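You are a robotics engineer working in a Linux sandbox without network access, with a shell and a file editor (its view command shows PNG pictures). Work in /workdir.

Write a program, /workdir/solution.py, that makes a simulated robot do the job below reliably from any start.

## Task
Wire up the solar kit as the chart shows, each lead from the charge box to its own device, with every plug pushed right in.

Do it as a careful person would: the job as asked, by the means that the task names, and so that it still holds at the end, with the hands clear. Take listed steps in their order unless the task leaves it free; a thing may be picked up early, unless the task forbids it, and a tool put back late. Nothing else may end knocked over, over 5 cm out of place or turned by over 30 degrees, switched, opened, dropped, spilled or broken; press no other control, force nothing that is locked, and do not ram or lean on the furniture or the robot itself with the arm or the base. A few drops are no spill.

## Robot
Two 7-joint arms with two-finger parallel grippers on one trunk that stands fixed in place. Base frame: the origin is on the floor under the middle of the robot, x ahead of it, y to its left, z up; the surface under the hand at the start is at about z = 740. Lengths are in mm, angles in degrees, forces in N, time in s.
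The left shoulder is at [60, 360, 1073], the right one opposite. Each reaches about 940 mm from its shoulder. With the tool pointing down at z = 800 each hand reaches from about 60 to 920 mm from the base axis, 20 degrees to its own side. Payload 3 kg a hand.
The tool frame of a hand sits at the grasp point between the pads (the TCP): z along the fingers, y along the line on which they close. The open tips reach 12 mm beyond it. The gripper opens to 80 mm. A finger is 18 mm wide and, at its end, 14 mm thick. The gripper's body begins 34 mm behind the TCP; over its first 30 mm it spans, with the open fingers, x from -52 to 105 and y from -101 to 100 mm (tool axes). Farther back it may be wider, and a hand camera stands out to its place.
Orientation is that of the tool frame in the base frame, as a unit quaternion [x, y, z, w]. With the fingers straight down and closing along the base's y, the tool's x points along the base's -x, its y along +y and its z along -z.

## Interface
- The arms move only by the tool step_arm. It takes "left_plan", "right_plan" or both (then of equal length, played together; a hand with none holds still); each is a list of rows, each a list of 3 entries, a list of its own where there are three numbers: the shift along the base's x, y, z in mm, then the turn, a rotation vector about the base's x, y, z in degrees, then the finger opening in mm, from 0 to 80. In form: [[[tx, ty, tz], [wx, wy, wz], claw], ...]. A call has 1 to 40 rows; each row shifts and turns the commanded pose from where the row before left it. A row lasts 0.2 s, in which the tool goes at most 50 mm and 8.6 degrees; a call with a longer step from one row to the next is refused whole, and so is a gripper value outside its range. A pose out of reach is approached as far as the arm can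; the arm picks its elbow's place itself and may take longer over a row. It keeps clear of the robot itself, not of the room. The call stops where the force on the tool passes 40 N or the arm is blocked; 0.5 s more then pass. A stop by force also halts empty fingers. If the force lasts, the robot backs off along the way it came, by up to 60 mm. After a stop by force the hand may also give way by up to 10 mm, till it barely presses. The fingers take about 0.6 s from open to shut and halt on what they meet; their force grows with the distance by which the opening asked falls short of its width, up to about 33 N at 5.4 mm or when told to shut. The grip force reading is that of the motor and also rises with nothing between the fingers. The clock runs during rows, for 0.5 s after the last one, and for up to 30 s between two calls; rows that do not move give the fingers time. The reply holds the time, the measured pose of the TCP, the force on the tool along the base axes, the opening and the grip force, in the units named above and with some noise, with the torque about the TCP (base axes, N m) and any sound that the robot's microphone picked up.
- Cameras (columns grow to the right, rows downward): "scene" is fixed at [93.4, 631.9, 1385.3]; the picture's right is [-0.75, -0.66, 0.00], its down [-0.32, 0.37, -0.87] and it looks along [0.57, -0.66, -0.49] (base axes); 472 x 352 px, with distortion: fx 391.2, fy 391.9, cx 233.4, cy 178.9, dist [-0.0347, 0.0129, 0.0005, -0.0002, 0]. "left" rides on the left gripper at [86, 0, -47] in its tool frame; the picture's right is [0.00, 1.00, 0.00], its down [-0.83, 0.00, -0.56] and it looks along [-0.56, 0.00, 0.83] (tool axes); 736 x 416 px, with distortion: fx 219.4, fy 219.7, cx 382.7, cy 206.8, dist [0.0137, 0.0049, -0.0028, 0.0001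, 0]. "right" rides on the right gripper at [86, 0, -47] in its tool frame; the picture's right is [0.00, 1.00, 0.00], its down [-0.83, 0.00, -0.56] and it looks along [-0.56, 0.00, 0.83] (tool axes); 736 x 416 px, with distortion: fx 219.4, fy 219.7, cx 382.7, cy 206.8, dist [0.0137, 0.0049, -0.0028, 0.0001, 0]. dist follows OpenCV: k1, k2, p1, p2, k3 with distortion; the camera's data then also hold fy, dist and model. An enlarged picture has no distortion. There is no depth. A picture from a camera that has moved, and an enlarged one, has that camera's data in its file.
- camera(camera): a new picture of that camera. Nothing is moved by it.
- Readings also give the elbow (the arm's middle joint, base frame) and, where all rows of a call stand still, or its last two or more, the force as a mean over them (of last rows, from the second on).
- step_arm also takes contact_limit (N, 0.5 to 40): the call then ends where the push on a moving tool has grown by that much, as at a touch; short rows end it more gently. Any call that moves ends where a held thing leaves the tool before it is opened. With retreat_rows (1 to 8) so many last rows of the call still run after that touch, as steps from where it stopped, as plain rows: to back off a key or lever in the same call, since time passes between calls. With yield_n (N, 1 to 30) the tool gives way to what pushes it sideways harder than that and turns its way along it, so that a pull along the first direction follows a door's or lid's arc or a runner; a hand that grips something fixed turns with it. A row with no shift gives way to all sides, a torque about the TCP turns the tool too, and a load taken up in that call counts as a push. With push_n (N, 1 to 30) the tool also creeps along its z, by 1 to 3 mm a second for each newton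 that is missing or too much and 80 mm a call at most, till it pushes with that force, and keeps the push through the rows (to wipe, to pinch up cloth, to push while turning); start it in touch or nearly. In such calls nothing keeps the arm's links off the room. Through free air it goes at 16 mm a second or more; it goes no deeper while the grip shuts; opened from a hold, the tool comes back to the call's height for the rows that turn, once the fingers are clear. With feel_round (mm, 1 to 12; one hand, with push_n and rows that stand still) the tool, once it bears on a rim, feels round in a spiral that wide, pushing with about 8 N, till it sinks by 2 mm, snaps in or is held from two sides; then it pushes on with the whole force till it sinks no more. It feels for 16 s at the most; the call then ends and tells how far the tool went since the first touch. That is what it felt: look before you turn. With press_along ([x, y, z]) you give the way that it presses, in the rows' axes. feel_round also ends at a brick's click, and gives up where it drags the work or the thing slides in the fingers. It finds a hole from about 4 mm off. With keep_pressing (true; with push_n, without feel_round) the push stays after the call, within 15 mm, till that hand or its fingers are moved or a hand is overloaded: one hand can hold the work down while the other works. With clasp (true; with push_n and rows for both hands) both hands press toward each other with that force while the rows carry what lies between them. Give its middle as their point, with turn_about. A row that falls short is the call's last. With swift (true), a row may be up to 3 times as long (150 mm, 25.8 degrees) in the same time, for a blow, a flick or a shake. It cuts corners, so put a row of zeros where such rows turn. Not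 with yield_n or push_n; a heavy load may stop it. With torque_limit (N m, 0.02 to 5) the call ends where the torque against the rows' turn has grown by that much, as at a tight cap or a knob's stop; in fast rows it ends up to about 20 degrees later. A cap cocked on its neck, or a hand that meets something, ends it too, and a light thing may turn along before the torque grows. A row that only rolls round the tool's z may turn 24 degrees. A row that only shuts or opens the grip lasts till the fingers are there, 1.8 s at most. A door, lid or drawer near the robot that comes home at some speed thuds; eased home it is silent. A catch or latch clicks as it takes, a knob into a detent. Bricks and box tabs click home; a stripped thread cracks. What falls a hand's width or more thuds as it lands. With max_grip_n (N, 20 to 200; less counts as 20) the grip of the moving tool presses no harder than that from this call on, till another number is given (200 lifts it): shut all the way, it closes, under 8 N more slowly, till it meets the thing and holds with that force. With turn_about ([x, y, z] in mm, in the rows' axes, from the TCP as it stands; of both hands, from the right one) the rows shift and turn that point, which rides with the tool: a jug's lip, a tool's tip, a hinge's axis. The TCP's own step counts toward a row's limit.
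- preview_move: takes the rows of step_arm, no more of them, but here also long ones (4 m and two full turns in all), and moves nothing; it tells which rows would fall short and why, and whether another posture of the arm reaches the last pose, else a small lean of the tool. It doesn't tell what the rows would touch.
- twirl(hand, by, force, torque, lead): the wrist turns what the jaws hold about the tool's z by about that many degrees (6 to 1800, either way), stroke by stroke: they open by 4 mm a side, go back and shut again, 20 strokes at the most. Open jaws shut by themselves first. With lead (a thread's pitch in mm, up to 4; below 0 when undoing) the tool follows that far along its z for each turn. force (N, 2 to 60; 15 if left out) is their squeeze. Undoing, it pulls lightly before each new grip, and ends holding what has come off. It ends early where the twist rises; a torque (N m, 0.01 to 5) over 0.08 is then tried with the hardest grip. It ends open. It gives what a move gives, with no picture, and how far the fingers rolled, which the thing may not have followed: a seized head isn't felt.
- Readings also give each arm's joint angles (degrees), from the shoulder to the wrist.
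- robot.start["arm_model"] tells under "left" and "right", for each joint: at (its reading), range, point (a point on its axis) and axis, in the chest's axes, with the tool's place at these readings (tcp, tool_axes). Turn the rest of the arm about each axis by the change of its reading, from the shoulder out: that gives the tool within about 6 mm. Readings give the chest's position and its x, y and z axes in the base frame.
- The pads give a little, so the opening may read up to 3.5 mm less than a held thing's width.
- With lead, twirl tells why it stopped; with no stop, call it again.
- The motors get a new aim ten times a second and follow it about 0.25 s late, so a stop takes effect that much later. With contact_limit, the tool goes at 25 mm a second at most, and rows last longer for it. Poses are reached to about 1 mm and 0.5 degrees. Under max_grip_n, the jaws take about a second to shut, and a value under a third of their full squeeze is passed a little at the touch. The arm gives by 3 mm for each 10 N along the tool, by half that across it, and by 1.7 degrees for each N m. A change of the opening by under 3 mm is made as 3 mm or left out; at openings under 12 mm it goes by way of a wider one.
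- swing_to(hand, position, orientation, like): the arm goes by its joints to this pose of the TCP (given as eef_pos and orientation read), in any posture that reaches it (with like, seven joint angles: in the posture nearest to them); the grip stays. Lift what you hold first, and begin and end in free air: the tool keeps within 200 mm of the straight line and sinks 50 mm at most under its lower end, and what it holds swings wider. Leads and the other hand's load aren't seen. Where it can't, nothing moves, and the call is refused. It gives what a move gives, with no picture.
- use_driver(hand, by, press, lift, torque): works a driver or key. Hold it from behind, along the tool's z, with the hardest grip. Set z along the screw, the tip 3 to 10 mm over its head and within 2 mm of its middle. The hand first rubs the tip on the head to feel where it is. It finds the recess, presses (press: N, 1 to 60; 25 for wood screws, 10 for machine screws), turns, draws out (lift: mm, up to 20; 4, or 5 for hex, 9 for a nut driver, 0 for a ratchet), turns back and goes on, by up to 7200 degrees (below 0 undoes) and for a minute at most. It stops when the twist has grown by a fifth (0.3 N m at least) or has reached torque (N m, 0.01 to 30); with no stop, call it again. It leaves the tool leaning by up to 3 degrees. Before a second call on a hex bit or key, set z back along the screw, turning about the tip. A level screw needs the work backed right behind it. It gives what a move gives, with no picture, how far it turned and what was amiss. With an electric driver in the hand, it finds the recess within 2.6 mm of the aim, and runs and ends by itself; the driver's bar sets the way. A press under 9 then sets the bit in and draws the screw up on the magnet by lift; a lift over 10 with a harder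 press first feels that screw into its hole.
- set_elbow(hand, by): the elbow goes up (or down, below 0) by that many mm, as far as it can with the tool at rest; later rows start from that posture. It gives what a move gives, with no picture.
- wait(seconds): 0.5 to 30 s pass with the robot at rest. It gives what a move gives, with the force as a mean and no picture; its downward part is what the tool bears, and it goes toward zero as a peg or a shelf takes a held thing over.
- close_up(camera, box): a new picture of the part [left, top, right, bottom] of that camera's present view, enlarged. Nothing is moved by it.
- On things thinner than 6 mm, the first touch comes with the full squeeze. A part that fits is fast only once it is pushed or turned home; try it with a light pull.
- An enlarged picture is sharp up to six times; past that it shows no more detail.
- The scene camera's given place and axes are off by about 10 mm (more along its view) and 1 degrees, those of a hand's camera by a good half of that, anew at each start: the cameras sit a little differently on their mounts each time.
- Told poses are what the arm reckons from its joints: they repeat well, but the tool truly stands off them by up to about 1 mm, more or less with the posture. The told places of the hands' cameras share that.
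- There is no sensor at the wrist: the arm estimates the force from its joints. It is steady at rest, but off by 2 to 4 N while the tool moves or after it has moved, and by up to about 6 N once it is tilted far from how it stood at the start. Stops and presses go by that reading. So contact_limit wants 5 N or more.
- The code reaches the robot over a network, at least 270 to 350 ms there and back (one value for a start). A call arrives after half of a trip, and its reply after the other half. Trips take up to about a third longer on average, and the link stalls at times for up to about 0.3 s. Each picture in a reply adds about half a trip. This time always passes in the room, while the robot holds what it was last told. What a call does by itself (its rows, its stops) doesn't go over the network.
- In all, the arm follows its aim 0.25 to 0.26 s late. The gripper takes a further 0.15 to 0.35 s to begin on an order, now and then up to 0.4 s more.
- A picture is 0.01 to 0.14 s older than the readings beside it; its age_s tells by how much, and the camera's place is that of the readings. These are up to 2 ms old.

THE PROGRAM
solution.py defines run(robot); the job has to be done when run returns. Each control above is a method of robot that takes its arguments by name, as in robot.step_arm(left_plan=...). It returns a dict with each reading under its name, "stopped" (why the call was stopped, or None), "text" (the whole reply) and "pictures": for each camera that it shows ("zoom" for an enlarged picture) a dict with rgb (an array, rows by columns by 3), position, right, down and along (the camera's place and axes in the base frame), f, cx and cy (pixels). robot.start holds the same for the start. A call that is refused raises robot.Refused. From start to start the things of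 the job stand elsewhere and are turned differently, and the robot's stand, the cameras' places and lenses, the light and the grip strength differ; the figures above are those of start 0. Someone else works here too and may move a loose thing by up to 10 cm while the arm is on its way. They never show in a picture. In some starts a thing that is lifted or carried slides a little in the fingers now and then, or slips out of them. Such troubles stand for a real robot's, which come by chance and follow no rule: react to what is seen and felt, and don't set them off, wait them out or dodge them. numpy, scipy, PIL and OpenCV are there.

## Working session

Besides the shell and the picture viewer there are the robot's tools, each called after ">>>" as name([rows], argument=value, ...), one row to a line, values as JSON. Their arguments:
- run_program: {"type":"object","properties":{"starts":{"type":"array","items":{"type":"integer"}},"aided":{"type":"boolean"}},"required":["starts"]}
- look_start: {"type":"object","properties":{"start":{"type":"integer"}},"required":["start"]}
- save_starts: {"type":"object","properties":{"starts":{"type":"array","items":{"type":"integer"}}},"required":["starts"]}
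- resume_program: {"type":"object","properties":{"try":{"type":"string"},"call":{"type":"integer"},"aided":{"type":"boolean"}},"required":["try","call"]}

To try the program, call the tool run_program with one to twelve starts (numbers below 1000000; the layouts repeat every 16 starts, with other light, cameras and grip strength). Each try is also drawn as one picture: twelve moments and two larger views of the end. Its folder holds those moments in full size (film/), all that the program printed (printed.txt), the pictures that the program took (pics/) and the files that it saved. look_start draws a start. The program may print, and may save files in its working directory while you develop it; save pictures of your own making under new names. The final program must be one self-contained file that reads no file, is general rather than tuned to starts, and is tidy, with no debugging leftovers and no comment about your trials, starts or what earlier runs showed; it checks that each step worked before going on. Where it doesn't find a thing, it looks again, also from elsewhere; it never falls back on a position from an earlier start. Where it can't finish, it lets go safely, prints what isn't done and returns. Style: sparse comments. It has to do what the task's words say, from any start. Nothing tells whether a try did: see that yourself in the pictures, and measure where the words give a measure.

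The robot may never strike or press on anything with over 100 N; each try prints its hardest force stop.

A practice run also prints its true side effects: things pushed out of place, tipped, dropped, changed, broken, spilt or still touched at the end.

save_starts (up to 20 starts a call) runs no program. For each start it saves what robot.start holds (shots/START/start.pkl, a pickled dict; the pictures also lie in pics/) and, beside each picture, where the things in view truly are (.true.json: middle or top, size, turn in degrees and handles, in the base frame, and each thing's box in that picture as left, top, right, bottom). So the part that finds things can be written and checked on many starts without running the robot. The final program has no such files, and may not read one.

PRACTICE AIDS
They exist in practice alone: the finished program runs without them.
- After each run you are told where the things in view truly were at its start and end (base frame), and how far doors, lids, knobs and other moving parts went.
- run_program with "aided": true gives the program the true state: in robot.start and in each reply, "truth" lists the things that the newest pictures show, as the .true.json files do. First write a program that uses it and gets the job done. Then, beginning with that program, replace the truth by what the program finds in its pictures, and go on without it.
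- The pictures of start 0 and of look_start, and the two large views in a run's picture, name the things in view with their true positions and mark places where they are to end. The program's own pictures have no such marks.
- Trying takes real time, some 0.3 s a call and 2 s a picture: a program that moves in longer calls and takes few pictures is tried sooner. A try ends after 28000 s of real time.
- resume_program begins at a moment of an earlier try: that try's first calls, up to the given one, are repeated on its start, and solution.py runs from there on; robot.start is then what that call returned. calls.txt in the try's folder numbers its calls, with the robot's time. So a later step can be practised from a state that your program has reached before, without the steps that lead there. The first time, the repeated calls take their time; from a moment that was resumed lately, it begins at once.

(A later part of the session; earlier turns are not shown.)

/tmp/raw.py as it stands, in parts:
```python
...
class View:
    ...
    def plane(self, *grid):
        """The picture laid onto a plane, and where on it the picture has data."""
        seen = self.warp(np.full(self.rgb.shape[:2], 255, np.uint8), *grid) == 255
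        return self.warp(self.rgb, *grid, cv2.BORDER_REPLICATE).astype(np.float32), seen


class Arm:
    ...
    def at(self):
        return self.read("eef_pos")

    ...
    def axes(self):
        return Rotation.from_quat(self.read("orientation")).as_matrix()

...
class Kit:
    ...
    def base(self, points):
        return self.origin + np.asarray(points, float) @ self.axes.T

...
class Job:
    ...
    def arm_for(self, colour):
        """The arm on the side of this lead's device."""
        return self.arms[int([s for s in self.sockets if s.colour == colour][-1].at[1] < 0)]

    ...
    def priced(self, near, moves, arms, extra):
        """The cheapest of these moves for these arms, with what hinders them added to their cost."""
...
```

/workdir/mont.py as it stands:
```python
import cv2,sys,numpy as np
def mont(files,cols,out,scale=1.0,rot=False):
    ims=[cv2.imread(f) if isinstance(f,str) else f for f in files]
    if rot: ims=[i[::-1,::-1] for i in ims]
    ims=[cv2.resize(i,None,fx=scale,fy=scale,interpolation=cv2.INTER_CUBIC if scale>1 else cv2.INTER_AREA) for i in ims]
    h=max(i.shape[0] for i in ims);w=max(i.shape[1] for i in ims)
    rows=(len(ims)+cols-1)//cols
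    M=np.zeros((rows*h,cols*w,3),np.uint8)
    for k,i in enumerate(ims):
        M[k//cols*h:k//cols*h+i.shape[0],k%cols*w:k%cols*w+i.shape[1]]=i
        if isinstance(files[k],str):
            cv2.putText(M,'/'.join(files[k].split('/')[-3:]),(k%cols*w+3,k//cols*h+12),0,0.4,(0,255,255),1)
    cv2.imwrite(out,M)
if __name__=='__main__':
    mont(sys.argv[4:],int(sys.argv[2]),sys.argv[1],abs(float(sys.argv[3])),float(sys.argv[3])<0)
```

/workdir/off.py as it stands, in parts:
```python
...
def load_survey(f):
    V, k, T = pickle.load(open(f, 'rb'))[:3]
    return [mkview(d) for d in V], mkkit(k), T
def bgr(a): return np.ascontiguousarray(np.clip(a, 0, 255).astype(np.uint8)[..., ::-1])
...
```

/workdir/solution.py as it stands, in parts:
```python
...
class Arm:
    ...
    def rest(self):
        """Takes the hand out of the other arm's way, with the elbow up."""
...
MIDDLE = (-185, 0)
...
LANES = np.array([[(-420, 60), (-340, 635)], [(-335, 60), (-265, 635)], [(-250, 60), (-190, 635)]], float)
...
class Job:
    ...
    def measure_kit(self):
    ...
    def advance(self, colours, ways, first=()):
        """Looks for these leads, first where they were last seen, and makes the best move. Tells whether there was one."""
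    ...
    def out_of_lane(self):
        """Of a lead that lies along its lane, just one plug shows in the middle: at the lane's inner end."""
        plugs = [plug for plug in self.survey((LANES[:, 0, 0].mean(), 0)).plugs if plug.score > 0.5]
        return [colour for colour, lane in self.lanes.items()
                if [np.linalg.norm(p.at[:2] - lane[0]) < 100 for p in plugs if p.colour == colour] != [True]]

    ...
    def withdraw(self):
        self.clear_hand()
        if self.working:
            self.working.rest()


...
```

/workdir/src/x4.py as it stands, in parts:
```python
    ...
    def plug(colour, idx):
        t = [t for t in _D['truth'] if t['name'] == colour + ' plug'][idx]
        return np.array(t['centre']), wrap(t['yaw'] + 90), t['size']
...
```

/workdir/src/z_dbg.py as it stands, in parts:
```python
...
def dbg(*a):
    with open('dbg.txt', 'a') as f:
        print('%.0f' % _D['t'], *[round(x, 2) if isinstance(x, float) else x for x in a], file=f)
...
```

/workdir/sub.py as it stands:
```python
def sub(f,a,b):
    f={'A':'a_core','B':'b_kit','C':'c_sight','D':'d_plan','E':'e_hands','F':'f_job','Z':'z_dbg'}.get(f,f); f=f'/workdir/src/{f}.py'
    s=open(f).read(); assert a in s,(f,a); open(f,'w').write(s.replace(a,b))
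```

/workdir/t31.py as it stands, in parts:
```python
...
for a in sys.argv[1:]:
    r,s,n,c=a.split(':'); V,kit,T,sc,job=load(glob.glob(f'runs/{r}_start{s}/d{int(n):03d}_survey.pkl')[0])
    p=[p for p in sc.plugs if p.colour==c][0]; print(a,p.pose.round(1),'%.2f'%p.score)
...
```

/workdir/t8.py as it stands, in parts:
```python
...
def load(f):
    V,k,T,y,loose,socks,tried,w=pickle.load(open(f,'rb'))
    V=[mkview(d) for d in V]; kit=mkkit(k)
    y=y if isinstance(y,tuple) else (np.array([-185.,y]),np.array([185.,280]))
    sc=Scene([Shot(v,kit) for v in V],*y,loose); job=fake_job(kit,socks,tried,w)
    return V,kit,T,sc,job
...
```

View /workdir/v/tops.png

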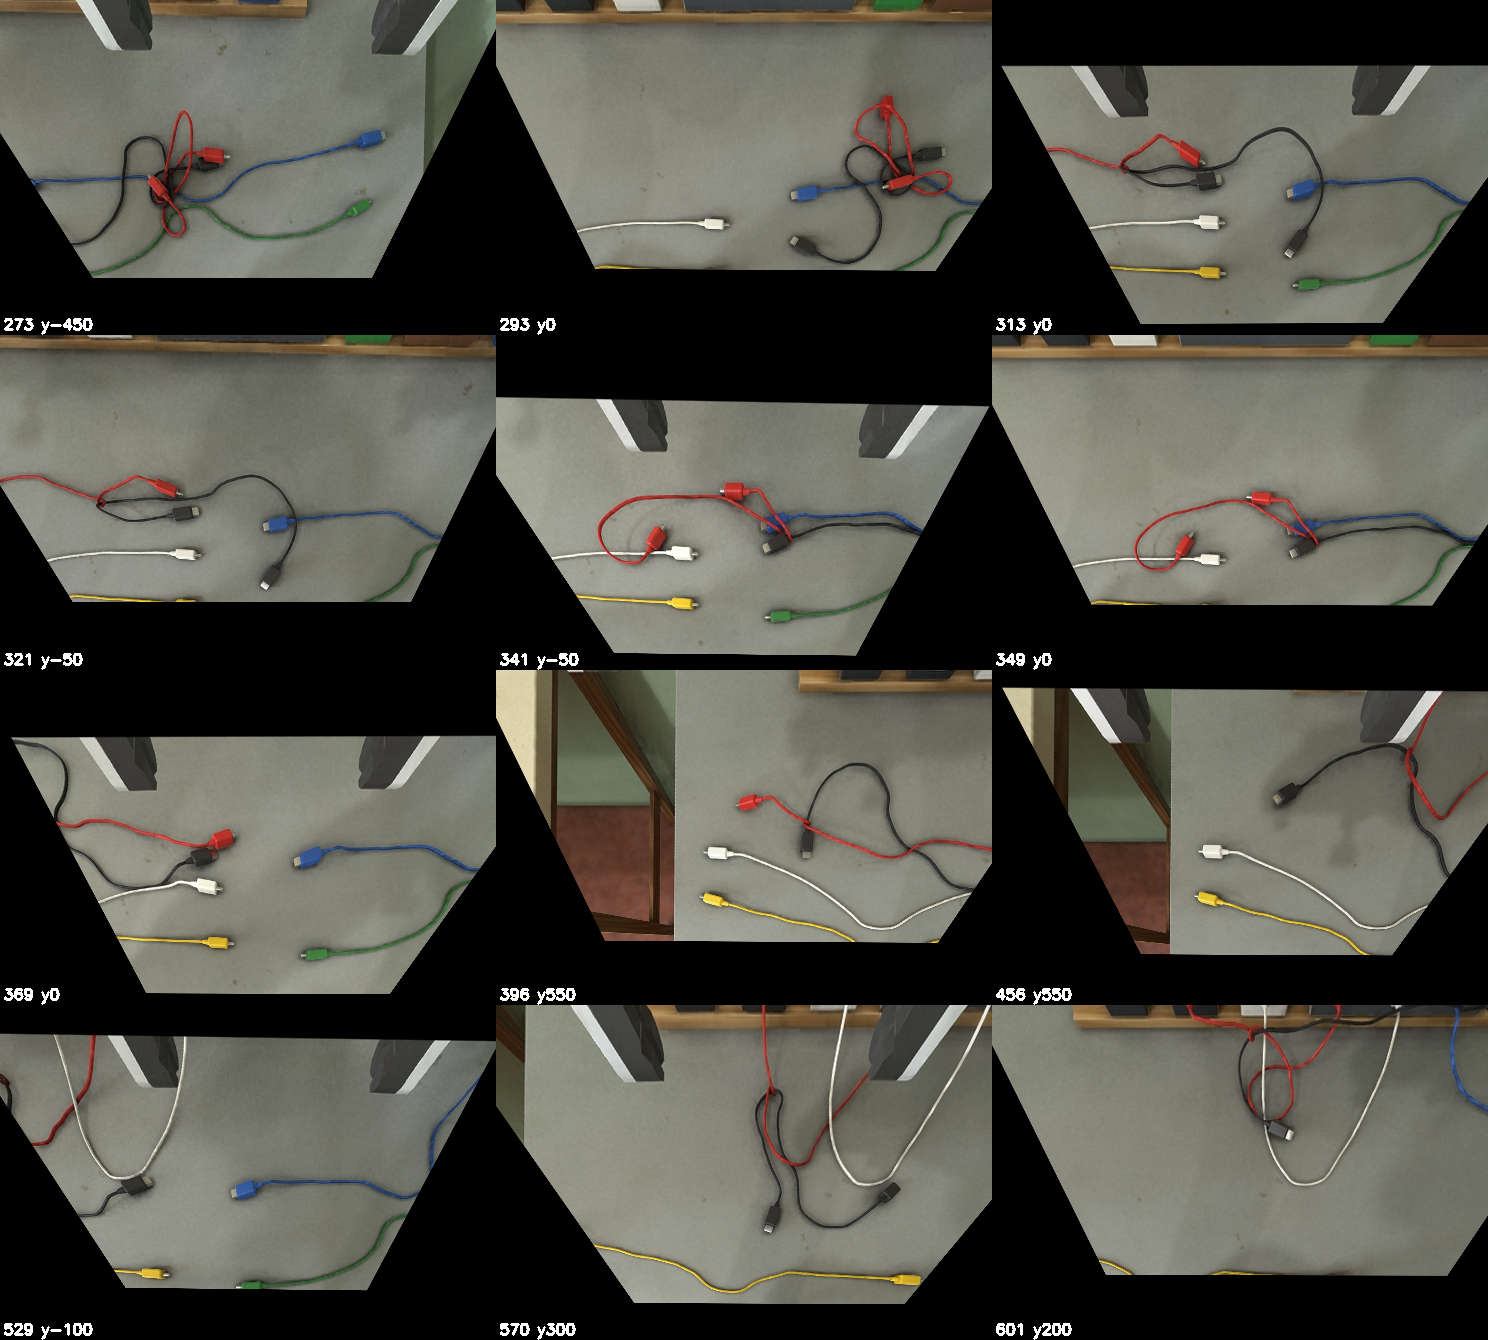

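```bash
cd /workdir; ls -d runs/0{16,18,20,25,32}_* | awk -F start '$2%16==8'; cat brief.py; cat src/z_dbg.py; cat src/m1.py; sed -n 40,80p off.py
```

```text
runs/016_start56
runs/018_start72
runs/020_start104
runs/020_start88
runs/025_start120
runs/032_start136
runs/032_start152
runs/032_start168
import sys,glob,re
for d in sorted(glob.glob(f'runs/{sys.argv[1]}'),key=lambda d:int(d.split('start')[1])):
    out=[];n=0;prev=''
    for l in open(d+'/dbg.txt'):
        w=l.split()
        if len(w)<2 or w[1]=='mv' and 'passed its' not in l and 'pop' not in l and 'thud' not in l: continue
        if w[1]=='SCENE':
            n=w[2]
            if prev=='SCENE': out.append('@'+w[4])
        elif w[1]=='MOVE':
            m=re.search(r'\[(.*)\] yaw (\S+) tilt (\S+) open (\S+) behind (\S+) cost (\S+) ?(.*)',l); p=[round(float(x)) for x in m[1].split()]
            out.append(f'#{n} {"O" if w[3]=="out" and w[2]=="lay" else w[2][0].upper()} {w[4][:3]} {w[5][0]}({p[0]},{p[1]}|{m[2]})'+(f'b{m[5]}' if w[2]=='lay' else '')+f' c{float(m[6]):.0f} {m[7][:3]}'.rstrip())
        elif w[1]=='place': out.append('>'+','.join(str(round(float(x))) for x in re.search(r'\[(.*)\]',l)[1].split()))
        elif w[1]=='TROUBLE': out.append(f'!!{w[0]}s '+' '.join(w[2:])[:38])
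        elif w[1]=='seated': out.append('OK'+w[2])
        elif w[1]=='not': out.append('no')
        elif w[1]=='NOTE': out.append(' '.join(w[2:]))
        elif 'passed its limit' in l: out.append('FORCE'+re.search(r'limit at (\d+)',l)[1]+f'@{w[0]}s')
        if 'heard: pop' in l: out.append('POP@'+w[0])
        if 'thud' in l: out.append('THUD@'+w[0])
        prev=w[1]
    t=' '.join(out)+' '
    t=re.sub(r'((?:#\d+ L (\w+) \S+ c\d+ >\S+ ){2})(?:#\d+ L \2 \S+ c\d+ >\S+ )+',r'\1... ',t)
    if len(sys.argv)>2: t=re.sub(r'#\d+ P (\w+) \S+ c\d+ \w+ OK0',r'P\1',t); t=re.sub(r'#\d+ O (\w+) \S+ c\d+',r'O\1',t)
    print(d[5:],t,'\n')
import pickle as _pk, time as _tm, re as _re
np.set_printoptions(precision=1, suppress=True, linewidth=200)
cv2.setNumThreads(1)
_D = {'t': 0, 'n': 0, 'truth': None, 'calls': 0}
def dbg(*a):
    with open('dbg.txt', 'a') as f:
        print('%.0f' % _D['t'], *[round(x, 2) if isinstance(x, float) else x for x in a], file=f)
def dbg_move(arm, reply):
    _D['t'] = reply['t']
    if 'truth' in reply: _D['truth'] = reply['truth']
    R = arm.axes
    extra = ' '.join(l for l in reply['text'].split('\n') if not l.startswith(('t:', 'left_', 'right_', 'chest', 'left joints', 'right joints', 'stops so far')))
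    extra = _re.sub(r'; the commanded pose.*', '', extra).replace('the force on the tool changed by as much as was asked', 'TOUCH')
    dbg('  mv', arm.name[0], arm.at if arm.kit is None else arm.place, 'y%.0f t%.1f' % (np.degrees(np.arctan2(-R[0, 1], R[1, 1])), np.degrees(np.arcsin(-R[2, 0]))), 'w', float(arm.read('grip_width')), 'F', arm.read('ft_force').round().astype(int), 'q', arm.read('joint angles').round().astype(int), extra)
def dbg_pic(name, rgb):
    _D['n'] += 1
    cv2.imwrite('d%03d_%s.jpg' % (_D['n'], name), np.clip(rgb, 0, 255).astype(np.uint8)[..., ::-1], [1, 92])
def dbg_save(name, obj):
    _D['n'] += 1
    _pk.dump(obj, open('d%03d_%s.pkl' % (_D['n'], name), 'wb'))
def _pack(v):
    return {**v.__dict__, 'rgb': cv2.imencode('.jpg', v.rgb[..., ::-1], [1, 97, cv2.IMWRITE_JPEG_SAMPLING_FACTOR, cv2.IMWRITE_JPEG_SAMPLING_FACTOR_444])[1].tobytes()}
def dbg_scene(job, scene):
    y = (scene.middle, scene.half)
    loose = {c: len(job.empty(c)) for c in PAINT}
    dbg_save('survey', ([_pack(s.view) for s in scene.shots], job.working.kit.__dict__, _D['truth'], y, loose, [(s.colour, s.owner, s.at, s.filled) for s in job.sockets], job.tried, job.working.name))
    dbg('SCENE', _D['n'], 'at', '%d,%d' % tuple(scene.middle), 'found %d of %d' % (len(scene.plugs), sum(loose.values())), 'cpu %.0f' % _tm.process_time(), ' '.join('%s(%.0f %.0f %.0f|%.0f)%s' % (p.colour[:3], *p.at, p.yaw, '' if p.score > .55 and p.other > .08 else '?%.2f/%.2f' % (p.score, p.other)) for p in scene.plugs))
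def dbg_held(move):
    a = move.arm; _D['move'] = move
    v = a.look(around(a.at - Z * 8, (22, 22, 22)))
    dbg_save('held', ([_pack(v)], a.kit.__dict__, _D['truth'], a.at, a.axes, move.plug.colour, move.behind, move.tilt, move.socket.at))
def dbg_tip(move):
    T = [t for t in _D['truth'] or [] if t['name'] == move.plug.colour + ' plug']
    if T:
        t = min(T, key=lambda t: np.linalg.norm(t['centre'] - move.arm.at))
        dbg('    true plug-socket', move.arm.kit.local(t['centre']) - move.socket.at, 'in hand', t['centre'] - move.arm.at, 'yaw', wrap(t['yaw'] + 90), 'tilt', t['tilt'])
def dbg_true(what, arm, colour):
    dbg('    TRUE', what, ' '.join('(%.0f %.0f %.0f|%.0f t%.0f)' % (*arm.kit.local(t['centre']), wrap(t['yaw'] + 90), t['tilt']) for t in _D['truth'] or [] if t['name'] == colour + ' plug'))
def dbg_cam(arm, name):
    r = arm.robot.camera(camera='scene'); _D['truth'] = r.get('truth')
    dbg_pic(name, r['pictures']['scene']['rgb'])
def dbg_regrip(move, helper, name):
    a = move.arm
    v = a.look(around(a.at, (26, 26, 26))); w = helper.look(around(helper.at + helper.axes[:, 2] * 15, (24, 24, 24)))
    dbg_pic('regrip_' + name + '_' + move.plug.colour, np.hstack([cv2.resize(u.rgb, (368, 208), interpolation=cv2.INTER_AREA) for u in (v, w)]))
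def dbg_force(job, move, helper, tip, tilt): pass
def run(robot):
    job = Job(robot)
    try:
        job.measure_kit()
        job.lay_out_leads()
        job.wire_up()
    except (Trouble, robot.Refused) as trouble:
        print(f"stopped: {trouble}")
    try:
        job.withdraw()
    except (Trouble, robot.Refused) as trouble:
        print(f"the hands may not be clear: {trouble}")
    undone = [f"{colour} lead to the {owner}" for colour in CHART for owner in ("charge box", CHART[colour])
              if not any(s.filled and (s.colour, s.owner) == (colour, owner) for s in job.sockets)]
    print("not done: " + ", ".join(undone) if undone else "all six leads are plugged in")
        if not ts: out.append((p,None)); continue
        t=min(ts,key=lambda t:np.linalg.norm(kit.local(t['centre'])-p.at))
        out.append((p,np.r_[(p.at-kit.local(t['centre']))@turn(Z,p.yaw),wrap(p.yaw+kit.yaw-t['yaw']-90),90-t['tilt']]))
    return out

def fake_job(kit, sockets=None, tried=(), working='left'):
    class R: start=pickle.load(open('/workdir/shots/0/start.pkl','rb'))
    job=Job(R); job.working=job.arms[working=='right']; job.tried=list(tried)
    for a in job.arms: a.kit=kit; a.reaches=lambda *p: True
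    for a in job.arms: a.rest=lambda: None
    dev=dict(zip(PAINT,(305,410,200,-195,-425,-305)))
    job.sockets=[Socket(*s) for s in sockets] if sockets else [Socket(c,o,np.array([0,y,52.])) for c in PAINT for o,y in (('charge box',BOX_SOCKETS[c]),(CHART[c],dev[c]))]
    return job
```

```bash
cd /workdir && head -40 runs/032_start136/printed.txt | cut -c1-200; ls runs/032_start136 | head -60 | tr '\n' ' '; nproc; free -g
```

```text
all six leads are plugged in
calls.txt d001_survey.pkl d002_survey.pkl d003_survey.pkl d004_survey.pkl d005_survey.pkl d006_survey.pkl d007_survey.pkl d008_survey.pkl d009_held.pkl d010_survey.pkl d011_held.pkl d012_survey.pkl d013_held.pkl d014_survey.pkl d015_held.pkl d016_survey.pkl d017_held.pkl d018_survey.pkl d019_regrip_near_black.jpg d020_regrip_rolled_black.jpg d021_regrip_near_black.jpg d022_regrip_rolled_black.jpg d023_held.pkl d024_survey.pkl d025_held.pkl d026_survey.pkl d027_held.pkl d028_survey.pkl d029_held.pkl d030_survey.pkl d031_survey.pkl d032_held.pkl d033_survey.pkl d034_held.pkl d035_survey.pkl d036_held.pkl d037_final.pkl d038_final.pkl d039_final.pkl d040_final.pkl dbg.txt film film.png pics printed.txt solution.py 2
               total        used        free      shared  buff/cache   available
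Mem:               3           0           3           0           0           3
Swap:              0           0           0
```

```bash
cd /workdir; for r in 016_start56 018_start72 020_start88 020_start104 025_start120 032_start136 032_start152 032_start168; do python3 brief.py $r | cut -c1-420 | grep .; done
```

```text
016_start56 #1 O yel l(-224,-150|293)b0 c3 #2 O gre r(-240,-14|53)b28 c3 #3 O blu r(-110,-86|96)b28 c5 #4 O red l(-119,-27|56)b8 c5 THUD@293 #5 O bla r(-181,33|-55)b0 c4 #6 O whi l(-106,-100|279)b8 c4 #7 P whi l(-215,625|88) c3 lam OK0 #9 P whi l(-240,86|-65) c2 cha lean0 OK0 #11 P bla r(-214,-628|-92) c2 rad !!566s the fingers did not get the black plug #12 P bla r(-193,-625|-92) c5 rad !!598s the fingers did not ge
018_start72 #1 O yel l(-225,-151|293)b0 c3 #2 O gre r(-241,-14|53)b28 c4 #3 O blu r(-111,-86|95)b28 c5 #4 O red l(-120,-27|60)b8 c5 #5 O bla r(-216,-44|123)b-8 c4 #6 D whi l(-85,-103|0) c7 #7 O whi l(-145,-96|287)b0 c4 #8 P whi l(-192,625|77) c4 lam OK0 #10 P whi l(-254,92|-65) c1 cha OK0 #12 P bla r(-211,-532|-72) c2 rad OK0 @-278,-78 #15 P bla l(-277,-72|-98) c1 cha OK0 #17 P red l(-282,610|79) c1 bat OK0 #19 P red
020_start88 #1 O yel l(-225,-151|293)b0 c3 #2 O gre r(-268,5|53)b28 c3 #3 O red l(-253,-56|44)b28 c3 #4 O bla r(-183,-42|74)b0 c4 #5 O blu r(-110,-85|95)b28 c5 #6 O whi l(-104,-97|273)b0 c5 STRAY green #8 L gre r(-270,-10|88)b-28 c6 >-193,-36,60 #9 O gre r(-190,-30|62)b-8 c3 @-190,540 #11 P whi l(-192,624|79) c3 lam OK0 #13 P whi l(-257,85|-76) c1 cha OK0 #15 P blu r(-203,-596|-74) c2 fan OK0 #17 P blu r(-254,-65|90)
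020_start104 #1 O yel l(-225,-150|294)b0 c3 #2 O gre r(-240,-13|53)b28 c4 #3 O red l(-144,-9|56)b0 c4 #4 O bla r(-72,2|-15)b0 c4 #5 O blu r(-108,-85|97)b28 c5 #6 O whi l(-108,-101|272)b0 c4 @-190,540 #8 P whi l(-192,625|78) c4 lam OK0 #10 P whi l(-252,84|-69) c1 cha OK0 #12 P blu r(-202,-602|-74) c2 fan OK0 #14 P blu r(-275,-69|94) c1 cha OK0 #16 P bla l(-337,-257|-88) c2 cha !!673s the fingers did not get the black 
025_start120 #1 O yel l(-225,-151|294)b0 c3 #2 O gre r(-241,-14|53)b28 c3 #3 O red l(-77,60|29)b0 c4 #4 O blu r(-110,-85|95)b28 c5 #5 D whi r(-83,-103|0) c7 #6 O whi l(-140,-96|285)b0 c4 @-370,0 @-185,300 @-304,540 #10 L bla l(-262,532|91)b0 c5 >-188,364,90 @-306,540 #12 L red l(-272,608|64)b-28 c11 >-250,604,75 @-306,540 #14 L bla l(-306,575|89)b0 c6 >-238,364,90 @-185,367 #16 L bla l(-223,368|49)b28 c11 >-193,116,-
032_start136 #1 O yel l(-225,-150|293)b0 c3 #2 O gre r(-241,-14|53)b28 c3 #3 O red l(-134,50|-36)b0 c4 #4 O bla r(-298,28|-40)b0 c1 #5 O blu r(-110,-86|95)b28 c5 #6 O whi l(-108,-101|284)b8 c4 @-190,540 #8 P whi l(-192,625|77) c4 lam OK0 #10 P whi l(-252,83|-64) c1 cha OK0 #12 P blu r(-198,-599|-73) c2 fan OK0 #14 P blu r(-276,-72|100) c1 cha OK0 #16 P bla r(-284,-602|-79) c1 rad OK0 #18 P bla r(-307,-79|132) c0 cha 
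032_start152 #1 O yel l(-225,-150|293)b0 c3 #2 O gre r(-241,-13|53)b28 c3 #3 O red l(-130,26|-49)b0 c4 #4 O blu r(-110,-85|95)b28 c5 #5 O whi l(-107,-101|283)b8 c5 @-370,0 @-185,300 #8 L bla l(-248,383|-106)b0 c5 >-217,276,0 @-219,419 #10 O bla r(-217,277|-6)b0 c3 STRAY red @-295,358 @-332,150 #14 O red l(-334,64|-159)b0 c0 @-190,-540 #16 P bla r(-193,-612|-82) c3 rad lean0 lean4 lean4 no lean0 lean4 lean4 no lean0 l
032_start168 #1 O yel l(-225,-150|293)b0 c3 #2 O gre r(-241,-14|53)b28 c3 #3 O red l(-131,50|-49)b0 c4 #4 O bla r(-298,13|-55)b0 c1 #5 O blu r(-110,-85|95)b28 c5 #6 O whi l(-108,-101|282)b8 c4 @-190,540 #8 P whi l(-191,626|78) c5 lam OK0 #10 P whi l(-252,91|-90) c1 cha OK0 #12 P blu r(-198,-595|-74) c2 fan OK0 #14 P blu r(-278,-70|99) c1 cha OK0 #16 P bla r(-283,-603|-78) c1 rad lean0 OK0 #18 P bla r(-321,-81|129) c0
```

```bash
cd /workdir && cat > t42.py <<'EOF'
# top views of debug surveys: t42.py run:start:n ...
from off import *
fs=[]
for a in sys.argv[1:]:
    r,s,n=a.split(':')
    V,kit,T=load_survey(f'runs/{r}_start{s}/d{int(n):03d}_survey.pkl'); k=.62
    im=bgr(V[2].plane(kit.base([10,380,3]),-kit.axes[:,1]/k,-kit.axes[:,0]/k,(int(400*k),int(600*k)))[0])
    cv2.putText(im,a,(5,im.shape[0]-6),0,.5,(255,255,255),2); fs.append(im)
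while len(fs)%4: fs.append(fs[0]*0)
cv2.imwrite('v/tops.png',np.vstack([np.hstack(fs[i:i+4]) for i in range(0,len(fs),4)]))
EOF
python3 t42.py 016:56:3 016:56:4 018:72:3 018:72:4 020:88:3 020:88:4 020:104:3 020:104:4 025:120:3 025:120:4 032:136:3 032:136:4 032:152:3 032:152:4 032:168:3 032:168:4
```

```text
(no output)
```

View /workdir/v/tops.png

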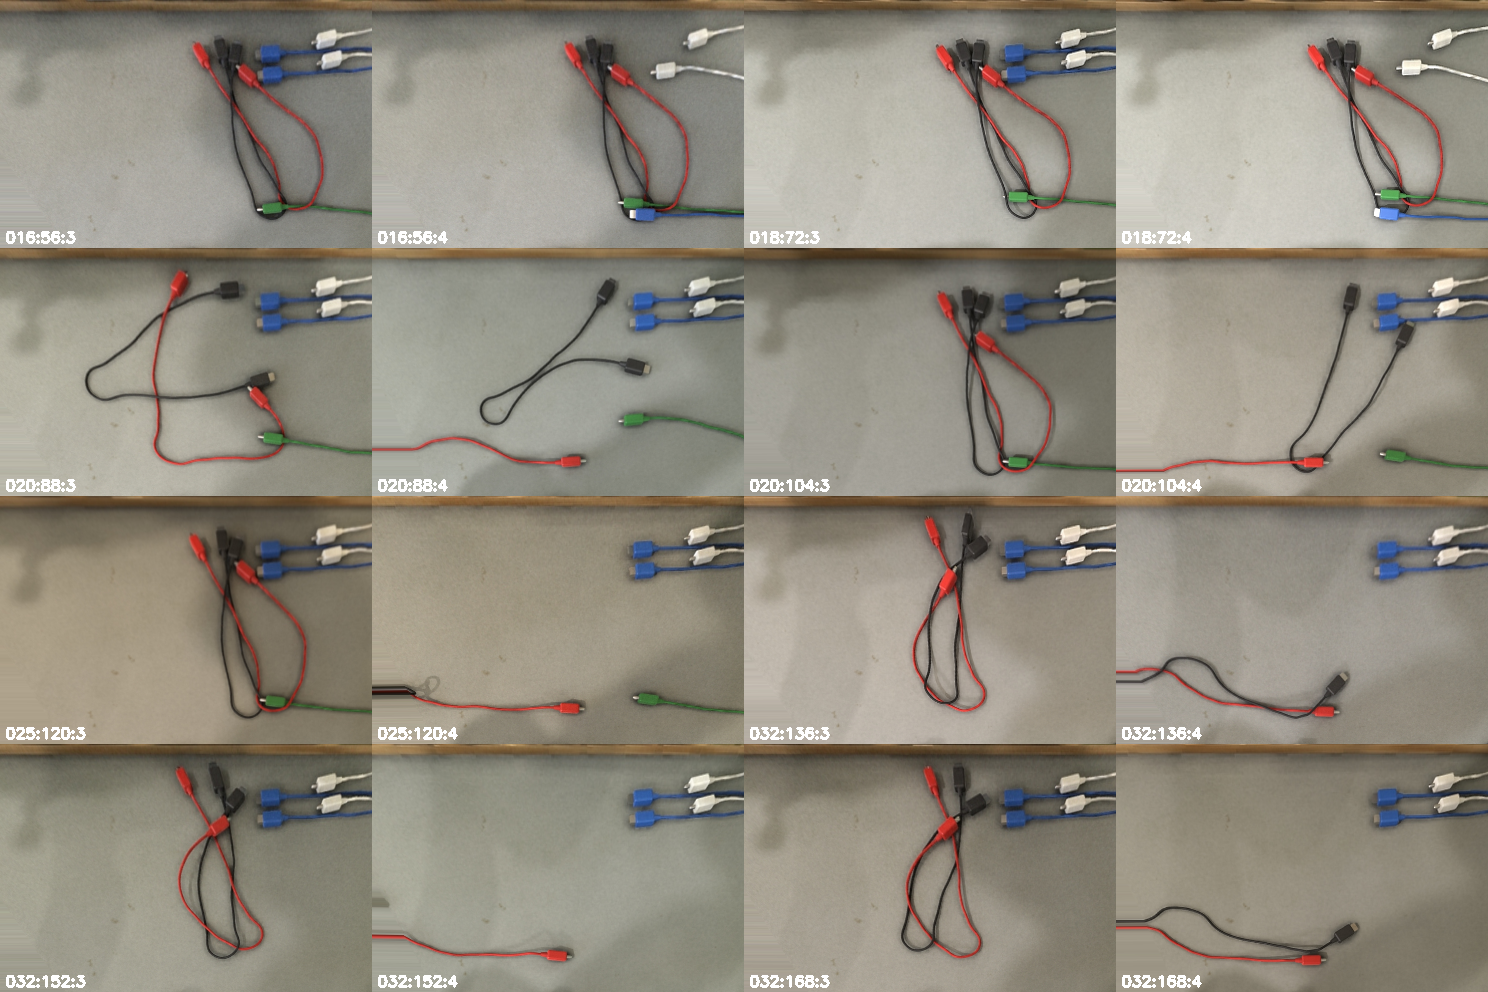

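```bash
cd /workdir; python3 - <<'EOF'
import cv2,numpy as np,json
d='runs/034_start184/pics/'; t=[]
for i in (210,212,214):
    j=json.load(open(f'{d}{i}_zoom.json')); im=cv2.imread(f'{d}{i}_zoom.png')
    A=np.array([j['right'],j['down'],j['along']]); q=A@(np.array([395,-510,750])-j['position']); u=(q[:2]/q[2]*j['f']+(j['cx'],j['cy'])).astype(int)
    im=cv2.copyMakeBorder(im,200,200,200,200,0); t.append(cv2.resize(im[u[1]+90:u[1]+310,u[0]+30:u[0]+370],None,fx=1.5,fy=1.5,interpolation=cv2.INTER_CUBIC))
f=[cv2.resize(cv2.imread(f'runs/034_start184/film/{n}'),(765,574)) for n in ('03_213s.png','04_344s.png')]
cv2.imwrite('v/a.png',np.vstack([np.hstack(t),np.hstack(f)]))
EOF
cat mkres.py; cat build.sh final.sh; cat src/x12.py; grep -n "" runs/034_start184/calls.txt | sed -n 100,200p | awk '{printf "%s:%s:%s  ", $1,$2,substr($4,1,5)}' | sed 's/\([0-9]*\):\1:/\1:/g'
```

```text
# mkres.py RUN_start SCENE_N body.py : main that rebuilds the job as it was at that survey
from off import *
import re
d='runs/'+sys.argv[1]; n=int(sys.argv[2]); K={}
for f in sorted(glob.glob(d+'/d*survey.pkl')):
    V,k,T,y,loose,socks,tried,w=pickle.load(open(f,'rb')); v=mkview(V[0])
    K[w]=(k['middle'].tolist(),float(k['yaw']),[*(v.told_axes.T@(v.at-v.told_at)).tolist(),*rotvec(v.told_axes.T@v.axes).tolist()])
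    if int(f[-14:-11])==n: S=[(c,o,a.tolist(),bool(fl)) for c,o,a,fl in socks]; W=w
open('src/r1.py','w').write(f'''def resumed(robot):
    robot.start['arm_model'] = {{'left': {{'point': [[60, 360, 0]]}}, 'right': {{'point': [[60, -360, 0]]}}}}
    robot.start['pictures'] = {{n: robot.camera(camera=n)['pictures'][n] for n in ('left', 'right')}}
    robot.start.setdefault('chest position', [0, 0, 1073])
    job = Job(robot)
    for arm in job.arms:
        m, yaw, e = {K}[arm.name]
        arm.kit, arm.mount_error = Kit(np.array(m), yaw), np.array(e)
    job.sockets = [Socket(c, o, np.array(a), f) for c, o, a, f in {S}]
    job.working = job.arms[{W=='right'}]
    return job
'''+open(sys.argv[3]).read())
#!/bin/bash
# build.sh MAIN : debug build
cd /workdir; cat src/[a-h]_*.py src/z_dbg.py $1 > solution.py; python3 -m py_compile solution.py
#!/bin/bash
# final.sh : clean build without debugging
cd /workdir; cat src/[a-h]_*.py src/m1.py | grep -v '#DBG' > /tmp/raw.py
python3 - <<'P'
import re
s=open('/tmp/raw.py').read()
s=re.sub(r'\n+(# ---- .* ----)\n',r'\n\n\n\1\n',s)
s=re.sub(r'\n+def run\(robot\)',r'\n\n\ndef run(robot)',s)
open('/workdir/solution.py','w').write(s.rstrip()+'\n')
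P
python3 -m py_compile solution.py && ! grep -n 'dbg\|_D\[\|\.other\b' solution.py; python3 -m pyflakes solution.py 2>/dev/null; wc -l solution.py
def run(robot):
    job = resumed(robot)
    for c, i in (('yellow', 0), ('green', 0), ('red', 1), ('blue', 1), ('white', 2), ('black', 2)):
        job.lanes[c] = LANES[i] * (1, job.arm_for(c).side)
        job.last_seen[c] = list(job.lanes[c])
    job.last_seen['black'] = [np.array([-268., -179])]
    job.wire_up()
    job.withdraw()
    print(job.empty())
100:220.3:step_  101:227.1:step_  102:235.5:step_  103:239.6:step_  104:241.2:step_  105:243.6:step_  106:246.8:step_  107:247.1:close  108:249.4:step_  109:249.7:close  110:252.0:step_  111:252.3:close  112:256.0:previ  113:260.2:step_  114:262.4:step_  115:265.0:step_  116:266.4:step_  117:268.0:step_  118:269.4:step_  119:276.2:step_  120:283.0:step_  121:291.4:step_  122:295.6:step_  123:297.2:step_  124:299.4:step_  125:302.6:step_  126:302.9:close  127:305.2:step_  128:305.5:close  129:307.7:step_  130:308.0:close  131:314.3:step_  132:314.6:previ  133:320.8:step_  134:323.0:step_  135:325.8:step_  136:327.4:step_  137:329.0:step_  138:330.4:step_  139:337.2:step_  140:344.1:step_  141:352.5:step_  142:356.6:step_  143:358.2:step_  144:360.6:step_  145:365.5:step_  146:365.8:close  147:368.0:step_  148:368.3:close  149:371.3:step_  150:371.6:close  151:376.9:step_  152:377.2:close  153:379.1:step_  154:379.4:close  155:381.2:step_  156:381.5:close  157:389.5:step_  158:389.8:close  159:392.0:step_  160:392.3:close  161:394.5:step_  162:394.8:close  163:398.6:step_  164:400.7:step_  165:401.0:close  166:403.2:step_  167:403.5:close  168:405.8:step_  169:406.1:close  170:413.0:step_  171:413.3:close  172:415.3:step_  173:415.6:close  174:417.4:step_  175:417.7:close  176:422.8:previ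  177:426.4:step_  178:428.4:step_  179:430.8:step_  180:432.4:step_  181:434.0:step_  182:434.3:previ  183:434.6:previ  184:440.7:step_  185:445.2:step_  186:446.8:step_  187:449.2:step_  188:451.6:step_  189:457.1:swing  190:460.3:step_  191:460.6:close  192:462.8:step_  193:463.1:close  194:465.3:step_  195:465.6:close  196:473.9:step_  197:475.3:set_e  198:477.6:step_  199:477.9:close  200:480.4:step_  
```

View /workdir/v/a.png

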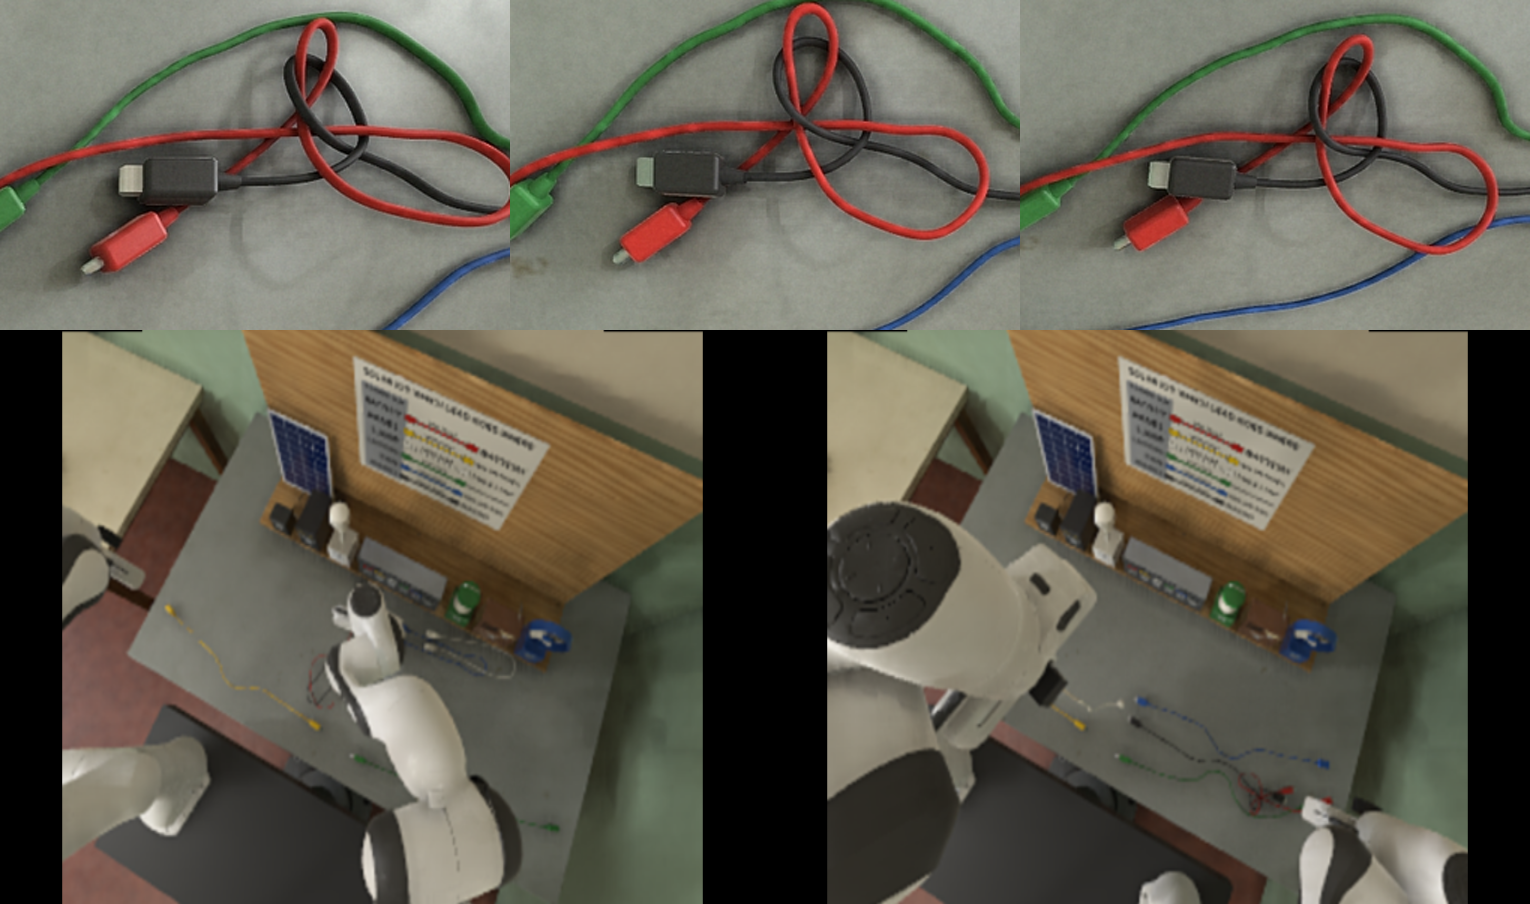

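```bash
cd /workdir && grep -n "lay out\|lanes\|LANES\|unsorted" src/f_job.py src/e_hands.py; python3 brief.py 018_start66 | cut -c1-900; python3 brief.py 032_start152 | cut -c400-1200; grep -n "SCENE" runs/025_start120/dbg.txt | sed -n 9,11p | cut -c1-120;  grep -n "SCENE" runs/032_start152/dbg.txt | sed -n 7,9p | cut -c1-120
```

```text
src/f_job.py:5:LANES = np.array([[(-420, 60), (-340, 635)], [(-335, 60), (-265, 635)], [(-250, 60), (-190, 635)]], float)
src/f_job.py:22:        self.sockets, self.tried, self.unsorted, self.lanes = [], [], [], {}
src/f_job.py:146:        free = LANES[sum(self.arm_for(colour) is arm for colour in self.lanes) % len(LANES)] * (1, arm.side)
src/f_job.py:147:        lane = self.lanes.get(near.plug.colour, free)
src/f_job.py:148:        holds = [replace(move, kind="lay out", lane=lane) for move in near.holds() if -10 <= move.behind <= 30]
src/f_job.py:187:        if move.kind == "lay out":
src/f_job.py:189:            self.unsorted.remove(colour)
src/f_job.py:190:            self.lanes[colour], self.last_seen[colour] = move.lane, list(move.lane)
src/f_job.py:246:        plugs = [plug for plug in self.survey((LANES[:, 0, 0].mean(), 0)).plugs if plug.score > 0.5]
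src/f_job.py:247:        return [colour for colour, lane in self.lanes.items()
src/f_job.py:252:        self.unsorted = [colour for colour in CHART if self.empty(colour)]
src/f_job.py:254:            while self.advance(self.unsorted, self.ways_to_lay_out, [MIDDLE]):
src/f_job.py:256:            self.unsorted = self.out_of_lane()
src/f_job.py:257:            if self.unsorted: dbg('NOTE STRAY', *self.unsorted)  #DBG
src/f_job.py:258:            if not self.unsorted:
src/f_job.py:265:            order = [colour for colour in CHART if colour not in self.lanes] + list(self.lanes)[::-1]
src/e_hands.py:123:    if move.kind == "lay out":
018_start66 #1 O yel l(-243,-121|301)b0 c2 #2 O gre r(-253,163|83)b28 c3 #3 O bla r(-164,100|97)b0 c4 #4 O red l(-146,13|-57)b0 c4 #5 O blu r(-188,-130|55)b28 c5 @-370,0 @-185,300 @-185,-300 @-222,-540 #10 L whi r(-202,-539|-79)b28 c7 >-349,-443,-60 @-222,-540 #12 L whi r(-227,-558|-79)b0 c7 >-169,-323,-90 @-370,-472 #14 L whi r(-370,-485|-97)b-8 c9 >-434,-455,-105 @-385,-462 #16 L whi r(-424,-425|-105)b28 c11 >-352,-443,-60 @-365,-419 #18 L whi r(-351,-445|-60)b0 c12 >-441,-464,-105 @-385,-464 #20 L whi r(-439,-462|-104)b0 c14 !!709s the right hand was held up on its way @-385,-462 #22 L whi r(-433,-436|-104)b28 c17 >-352,-443,-45 @-372,-424 #24 L whi r(-360,-440|-43)b8 c18 >-436,-457,-105 @-385,-448 #26 L whi r(-442,-482|-105)b-28 c22 !!853s the right hand was held up on its way @-385,-482 #28 L whi r(-432,-447|-105)b8 c23 >-352,-443,-45 @-358,-437 #30 L whi r(-373,-426|-43)b28 c25 >-4

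ean4 lean4 no lean0 lean4 lean4 no REGRIP again TIPTOUCH [-13.1 1.7 1.2] THUD@820 !!836s the black plug is not in the fingers a #20 L bla r(-242,-51|105)b0 c5 >-253,-25,75 #21 P bla r(-255,-33|93) c1 cha REGRIP edge TIPTOUCH [2.1 1.2 0.8] OK0 #27 P bla r(-199,-88|120) c2 rad OK0 #29 P whi l(-278,414|61) c1 lam no OK4 #31 P whi l(-202,60|-101) c2 cha OK0 #33 P blu r(-271,-596|-70) c1 fan lean0 lean4 lean4 no OK4 #35 P blu r(-332,-71|91) c0 cha OK0 #37 P red l(-323,585|60) c4 bat no lean0 OK4 #39 P red l(-312,80|-122) c0 cha OK0 #41 P gre r(-341,-633|-73) c0 lan OK0 #43 L gre r(-423,-54|91)b-28 c6 >-400,-28,120 #44 P gre r(-403,-36|104) c0 cha OK0 #46 P yel l(-343,623|74) c2 pan OK0 #48 P yel l(-403,96|-115) c0 cha lean0 OK0  

147:439 SCENE 9 at -185,300 found 6 of 12 cpu 21 red(-333 63 9|-90) red(-284 581 8|60) whi(-253 81 7|-94) whi(-190 635 1
151:447 SCENE 10 at -304,540 found 5 of 12 cpu 22 red(-284 583 7|62) yel(-339 633 8|75) whi(-190 635 10|74) bla(-306 576
167:485 SCENE 11 at -185,0 found 4 of 12 cpu 24 red(-332 68 11|-91) whi(-253 81 9|-93) gre(-313 -62 7|79) blu(-330 -64 7
129:401 SCENE 7 at -370,0 found 5 of 12 cpu 24 red(-332 82 11|-93) yel(-410 81 7|-93) whi(-252 85 8|-98) gre(-422 -80 7|
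135:417 SCENE 8 at -185,300 found 6 of 12 cpu 26 red(-333 82 11|-92) red(-236 518 8|-30) whi(-252 84 7|-93) whi(-234 404
152:460 SCENE 9 at -185,0 found 5 of 12 cpu 30 red(-337 77 13|-84) whi(-252 85 9|-94) blu(-335 -61 8|84) bla(-216 276 8|
```

```bash
cd /workdir && python3 - <<'EOF'
from sub import sub
sub('F','''[(-250, 60), (-190, 635)]], float)
''','''[(-250, 60), (-190, 635)]], float)
SPARE_LANE = np.array([(-165, 60), (-135, 635)], float)
''')
sub('F','''        holds = [replace(move, kind="lay out", lane=lane) for move in near.holds() if -10 <= move.behind <= 30]
        return self.priced(near, holds, [arm], 0)
''','''        holds = [replace(move, kind="lay out", lane=lane) for move in near.holds() if -10 <= move.behind <= 30]
        ways = self.priced(near, holds, [arm], 0)
        if near.plug.at[1] * arm.side < -250:
            # From the far side, the other arm can hand a lead over by way of a spare lane.
            holds = [replace(move, lane=SPARE_LANE * (1, -arm.side)) for move in holds]
            ways += self.priced(near, holds, [self.other(arm)], 2)
        return ways
''')
sub('F','''            self.unsorted.remove(colour)
            self.lanes[colour], self.last_seen[colour] = move.lane, list(move.lane)
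''','''            self.last_seen[colour] = list(move.lane)
            if move.arm is self.arm_for(colour):
                self.unsorted.remove(colour)
                self.lanes[colour] = move.lane
''')
sub('F','''    def use(self, arm):
''','''    def other(self, arm):
        return self.arms[arm is self.arms[0]]

    def use(self, arm):
''')
sub('F','''self.arms[move.arm is self.arms[0]], move.tilt''','''self.other(move.arm), move.tilt''')
EOF
for r in 025_start120:447 032_start152:417 ; do d=${r%:*}; t=${r#*:}; awk -v t=$t '$2>t-12 && $2<t+8' runs/$d/calls.txt | tr '\n' ';'; echo; done; grep SCENE runs/018_start66/dbg.txt | sed -n 6,10p | cut -c1-60;  awk '$2>375 && $2<425' runs/018_start66/calls.txt | tr '\n' ';'
```

```text
179 435.7 s step_arm;180 436.0 s close_up;181 439.0 s step_arm;182 439.3 s close_up;183 443.1 s step_arm;184 443.4 s close_up;185 445.2 s step_arm;186 445.6 s close_up;187 447.4 s step_arm;188 447.7 s close_up;189 449.9 s preview_move;190 454.3 s step_arm;
161 407.3 s step_arm;162 408.7 s set_elbow;163 410.8 s step_arm;164 411.1 s close_up;165 414.0 s step_arm;166 414.4 s close_up;167 416.8 s step_arm;168 417.1 s close_up;169 419.6 s preview_move;170 424.9 s step_arm;
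385 SCENE 6 at -185,0 found 4 of 12 cpu 17 red(-335 61 9|-86
393 SCENE 7 at -370,0 found 6 of 12 cpu 19 red(-335 61 8|-87
404 SCENE 8 at -185,300 found 1 of 12 cpu 20 red(-336 62 9|-
418 SCENE 9 at -185,-300 found 6 of 12 cpu 21 whi(-222 -582 
429 SCENE 10 at -222,-540 found 4 of 12 cpu 22 whi(-196 -566
148 375.7 s step_arm;149 379.1 s step_arm;150 379.4 s close_up;151 381.6 s step_arm;152 382.0 s close_up;153 384.9 s step_arm;154 385.2 s close_up;155 388.2 s step_arm;156 388.5 s close_up;157 390.3 s step_arm;158 390.6 s close_up;159 392.6 s step_arm;160 392.9 s close_up;161 398.5 s step_arm;162 398.9 s close_up;163 401.8 s step_arm;164 402.2 s close_up;165 404.4 s step_arm;166 404.7 s close_up;167 407.7 s step_arm;168 409.2 s set_elbow;169 411.6 s step_arm;170 412.0 s close_up;171 414.9 s step_arm;172 415.2 s close_up;173 417.5 s step_arm;174 417.8 s close_up;175 422.2 s step_arm;176 422.5 s close_up;
```

```bash
cd /workdir && cat > src/x13.py <<'EOF'
CASES = {  # robot time at the resume point -> lanes so far, stray lead, its place
    418: ((('yellow', 0), ('green', 0), ('black', 1), ('blue', 2), ('white', 1)), 'red', (-300, -560)),
    448: ((('yellow', 0), ('green', 0), ('red', 1), ('blue', 1), ('white', 2)), 'black', (-290, 550)),
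    417: ((('yellow', 0), ('green', 0), ('red', 1), ('blue', 1), ('white', 2)), 'black', (-248, 383)),
    423: ((('yellow', 0), ('green', 0), ('black', 1), ('red', 1), ('blue', 2)), 'white', (-222, -560)),
}
def run(robot):
    lanes, stray, place = CASES[min(CASES, key=lambda t: abs(t - robot.start['t'] - 0.05))]
    robot.start['arm_model'] = {'left': {'point': [[60, 360, 0]]}, 'right': {'point': [[60, -360, 0]]}}
    robot.start['pictures'] = {n: robot.camera(camera=n)['pictures'][n] for n in ('left', 'right')}
    robot.start.setdefault('chest position', [0, 0, 1073])
    job = Job(robot)
    for arm in job.arms:
        arm.rest()
    job.first_sight_of_box = lambda: np.array([745.0, 0, 792])
    job.measure_kit()
    for c, i in lanes:
        job.lanes[c] = LANES[i] * (1, job.arm_for(c).side)
        job.last_seen[c] = list(job.lanes[c])
    job.last_seen[stray], job.unsorted = [np.array(place, float)], [stray]
    for _ in range(3):
        while job.advance(job.unsorted, job.ways_to_lay_out, [MIDDLE]):
            pass
        job.unsorted = job.out_of_lane()
        dbg('NOTE STRAY', *job.unsorted)
        if not job.unsorted:
            break
    job.withdraw()
    print(stray, job.unsorted, dict(job.moves))
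EOF
./build.sh src/x13.py
```

```text
(no output)
```

>>> resume_program(try="034_start184", call=175)

```text
start 184: the program ran to its end; ended at 909 s after 208 calls; force stops 0; side effects: none; picture: runs/035_start184/film.png
truly, at the start (base frame, mm): yellow lead middle [571.0, -316.0, 743.0]; yellow plug middle [495.0, -180.0, 747.0], turned 23.0 degrees; yellow plug middle [526.0, -167.0, 747.0], turned 23.0 degrees; red lead middle [623.0, 208.0, 744.0]; red plug middle [640.0, 52.0, 748.0], turned -171.0 degrees; red plug middle [669.0, 61.0, 747.0], turned -168.0 degrees; white lead middle [673.0, -329.0, 743.0]; white plug middle [630.0, -182.0, 747.0], turned 14.0 degrees; white plug middle [663.0, -174.0, 747.0], turned 14.0 degrees; green lead middle [542.0, 68.0, 744.0]; green plug middle [435.0, -46.0, 747.0], turned 143.0 degrees; green plug middle [463.0, -66.0, 747.0], turned 143.0 degrees; black lead middle [640.0, 135.0, 743.0]; black plug middle [625.0, -20.0, 746.0], turned -180.0 degrees; black plug middle [659.0, -19.0, 746.0], turned -179.0 degrees; blue lead middle [638.0, -240.0, 742.0]
truly, at the end (base frame, mm): yellow lead middle [325.0, 330.0, 743.0]; yellow plug middle [380.0, 603.0, 749.0], turned -16.0 degrees; yellow plug middle [310.0, 51.0, 747.0], turned 176.0 degrees; red lead middle [482.0, 345.0, 748.0]; red plug middle [448.0, 96.0, 749.0], turned 7.0 degrees; red plug middle [528.0, 596.0, 747.0], turned 139.0 degrees; white lead middle [396.0, 333.0, 743.0]; white plug middle [456.0, 605.0, 749.0], turned -13.0 degrees; white plug middle [389.0, 53.0, 747.0], turned 177.0 degrees; green lead middle [338.0, -372.0, 743.0]; green plug middle [293.0, -103.0, 747.0], turned 6.0 degrees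; green plug middle [411.0, -620.0, 750.0], turned -138.0 degrees; black lead middle [468.0, 203.0, 750.0]; black plug middle [452.0, 236.0, 746.0], turned -164.0 degrees; black plug middle [565.0, -18.0, 749.0], turned -19.0 degrees; blue lead middle [465.0, -367.0, 743.0]
red ['black'] {'red': 4, 'black': 1}
```

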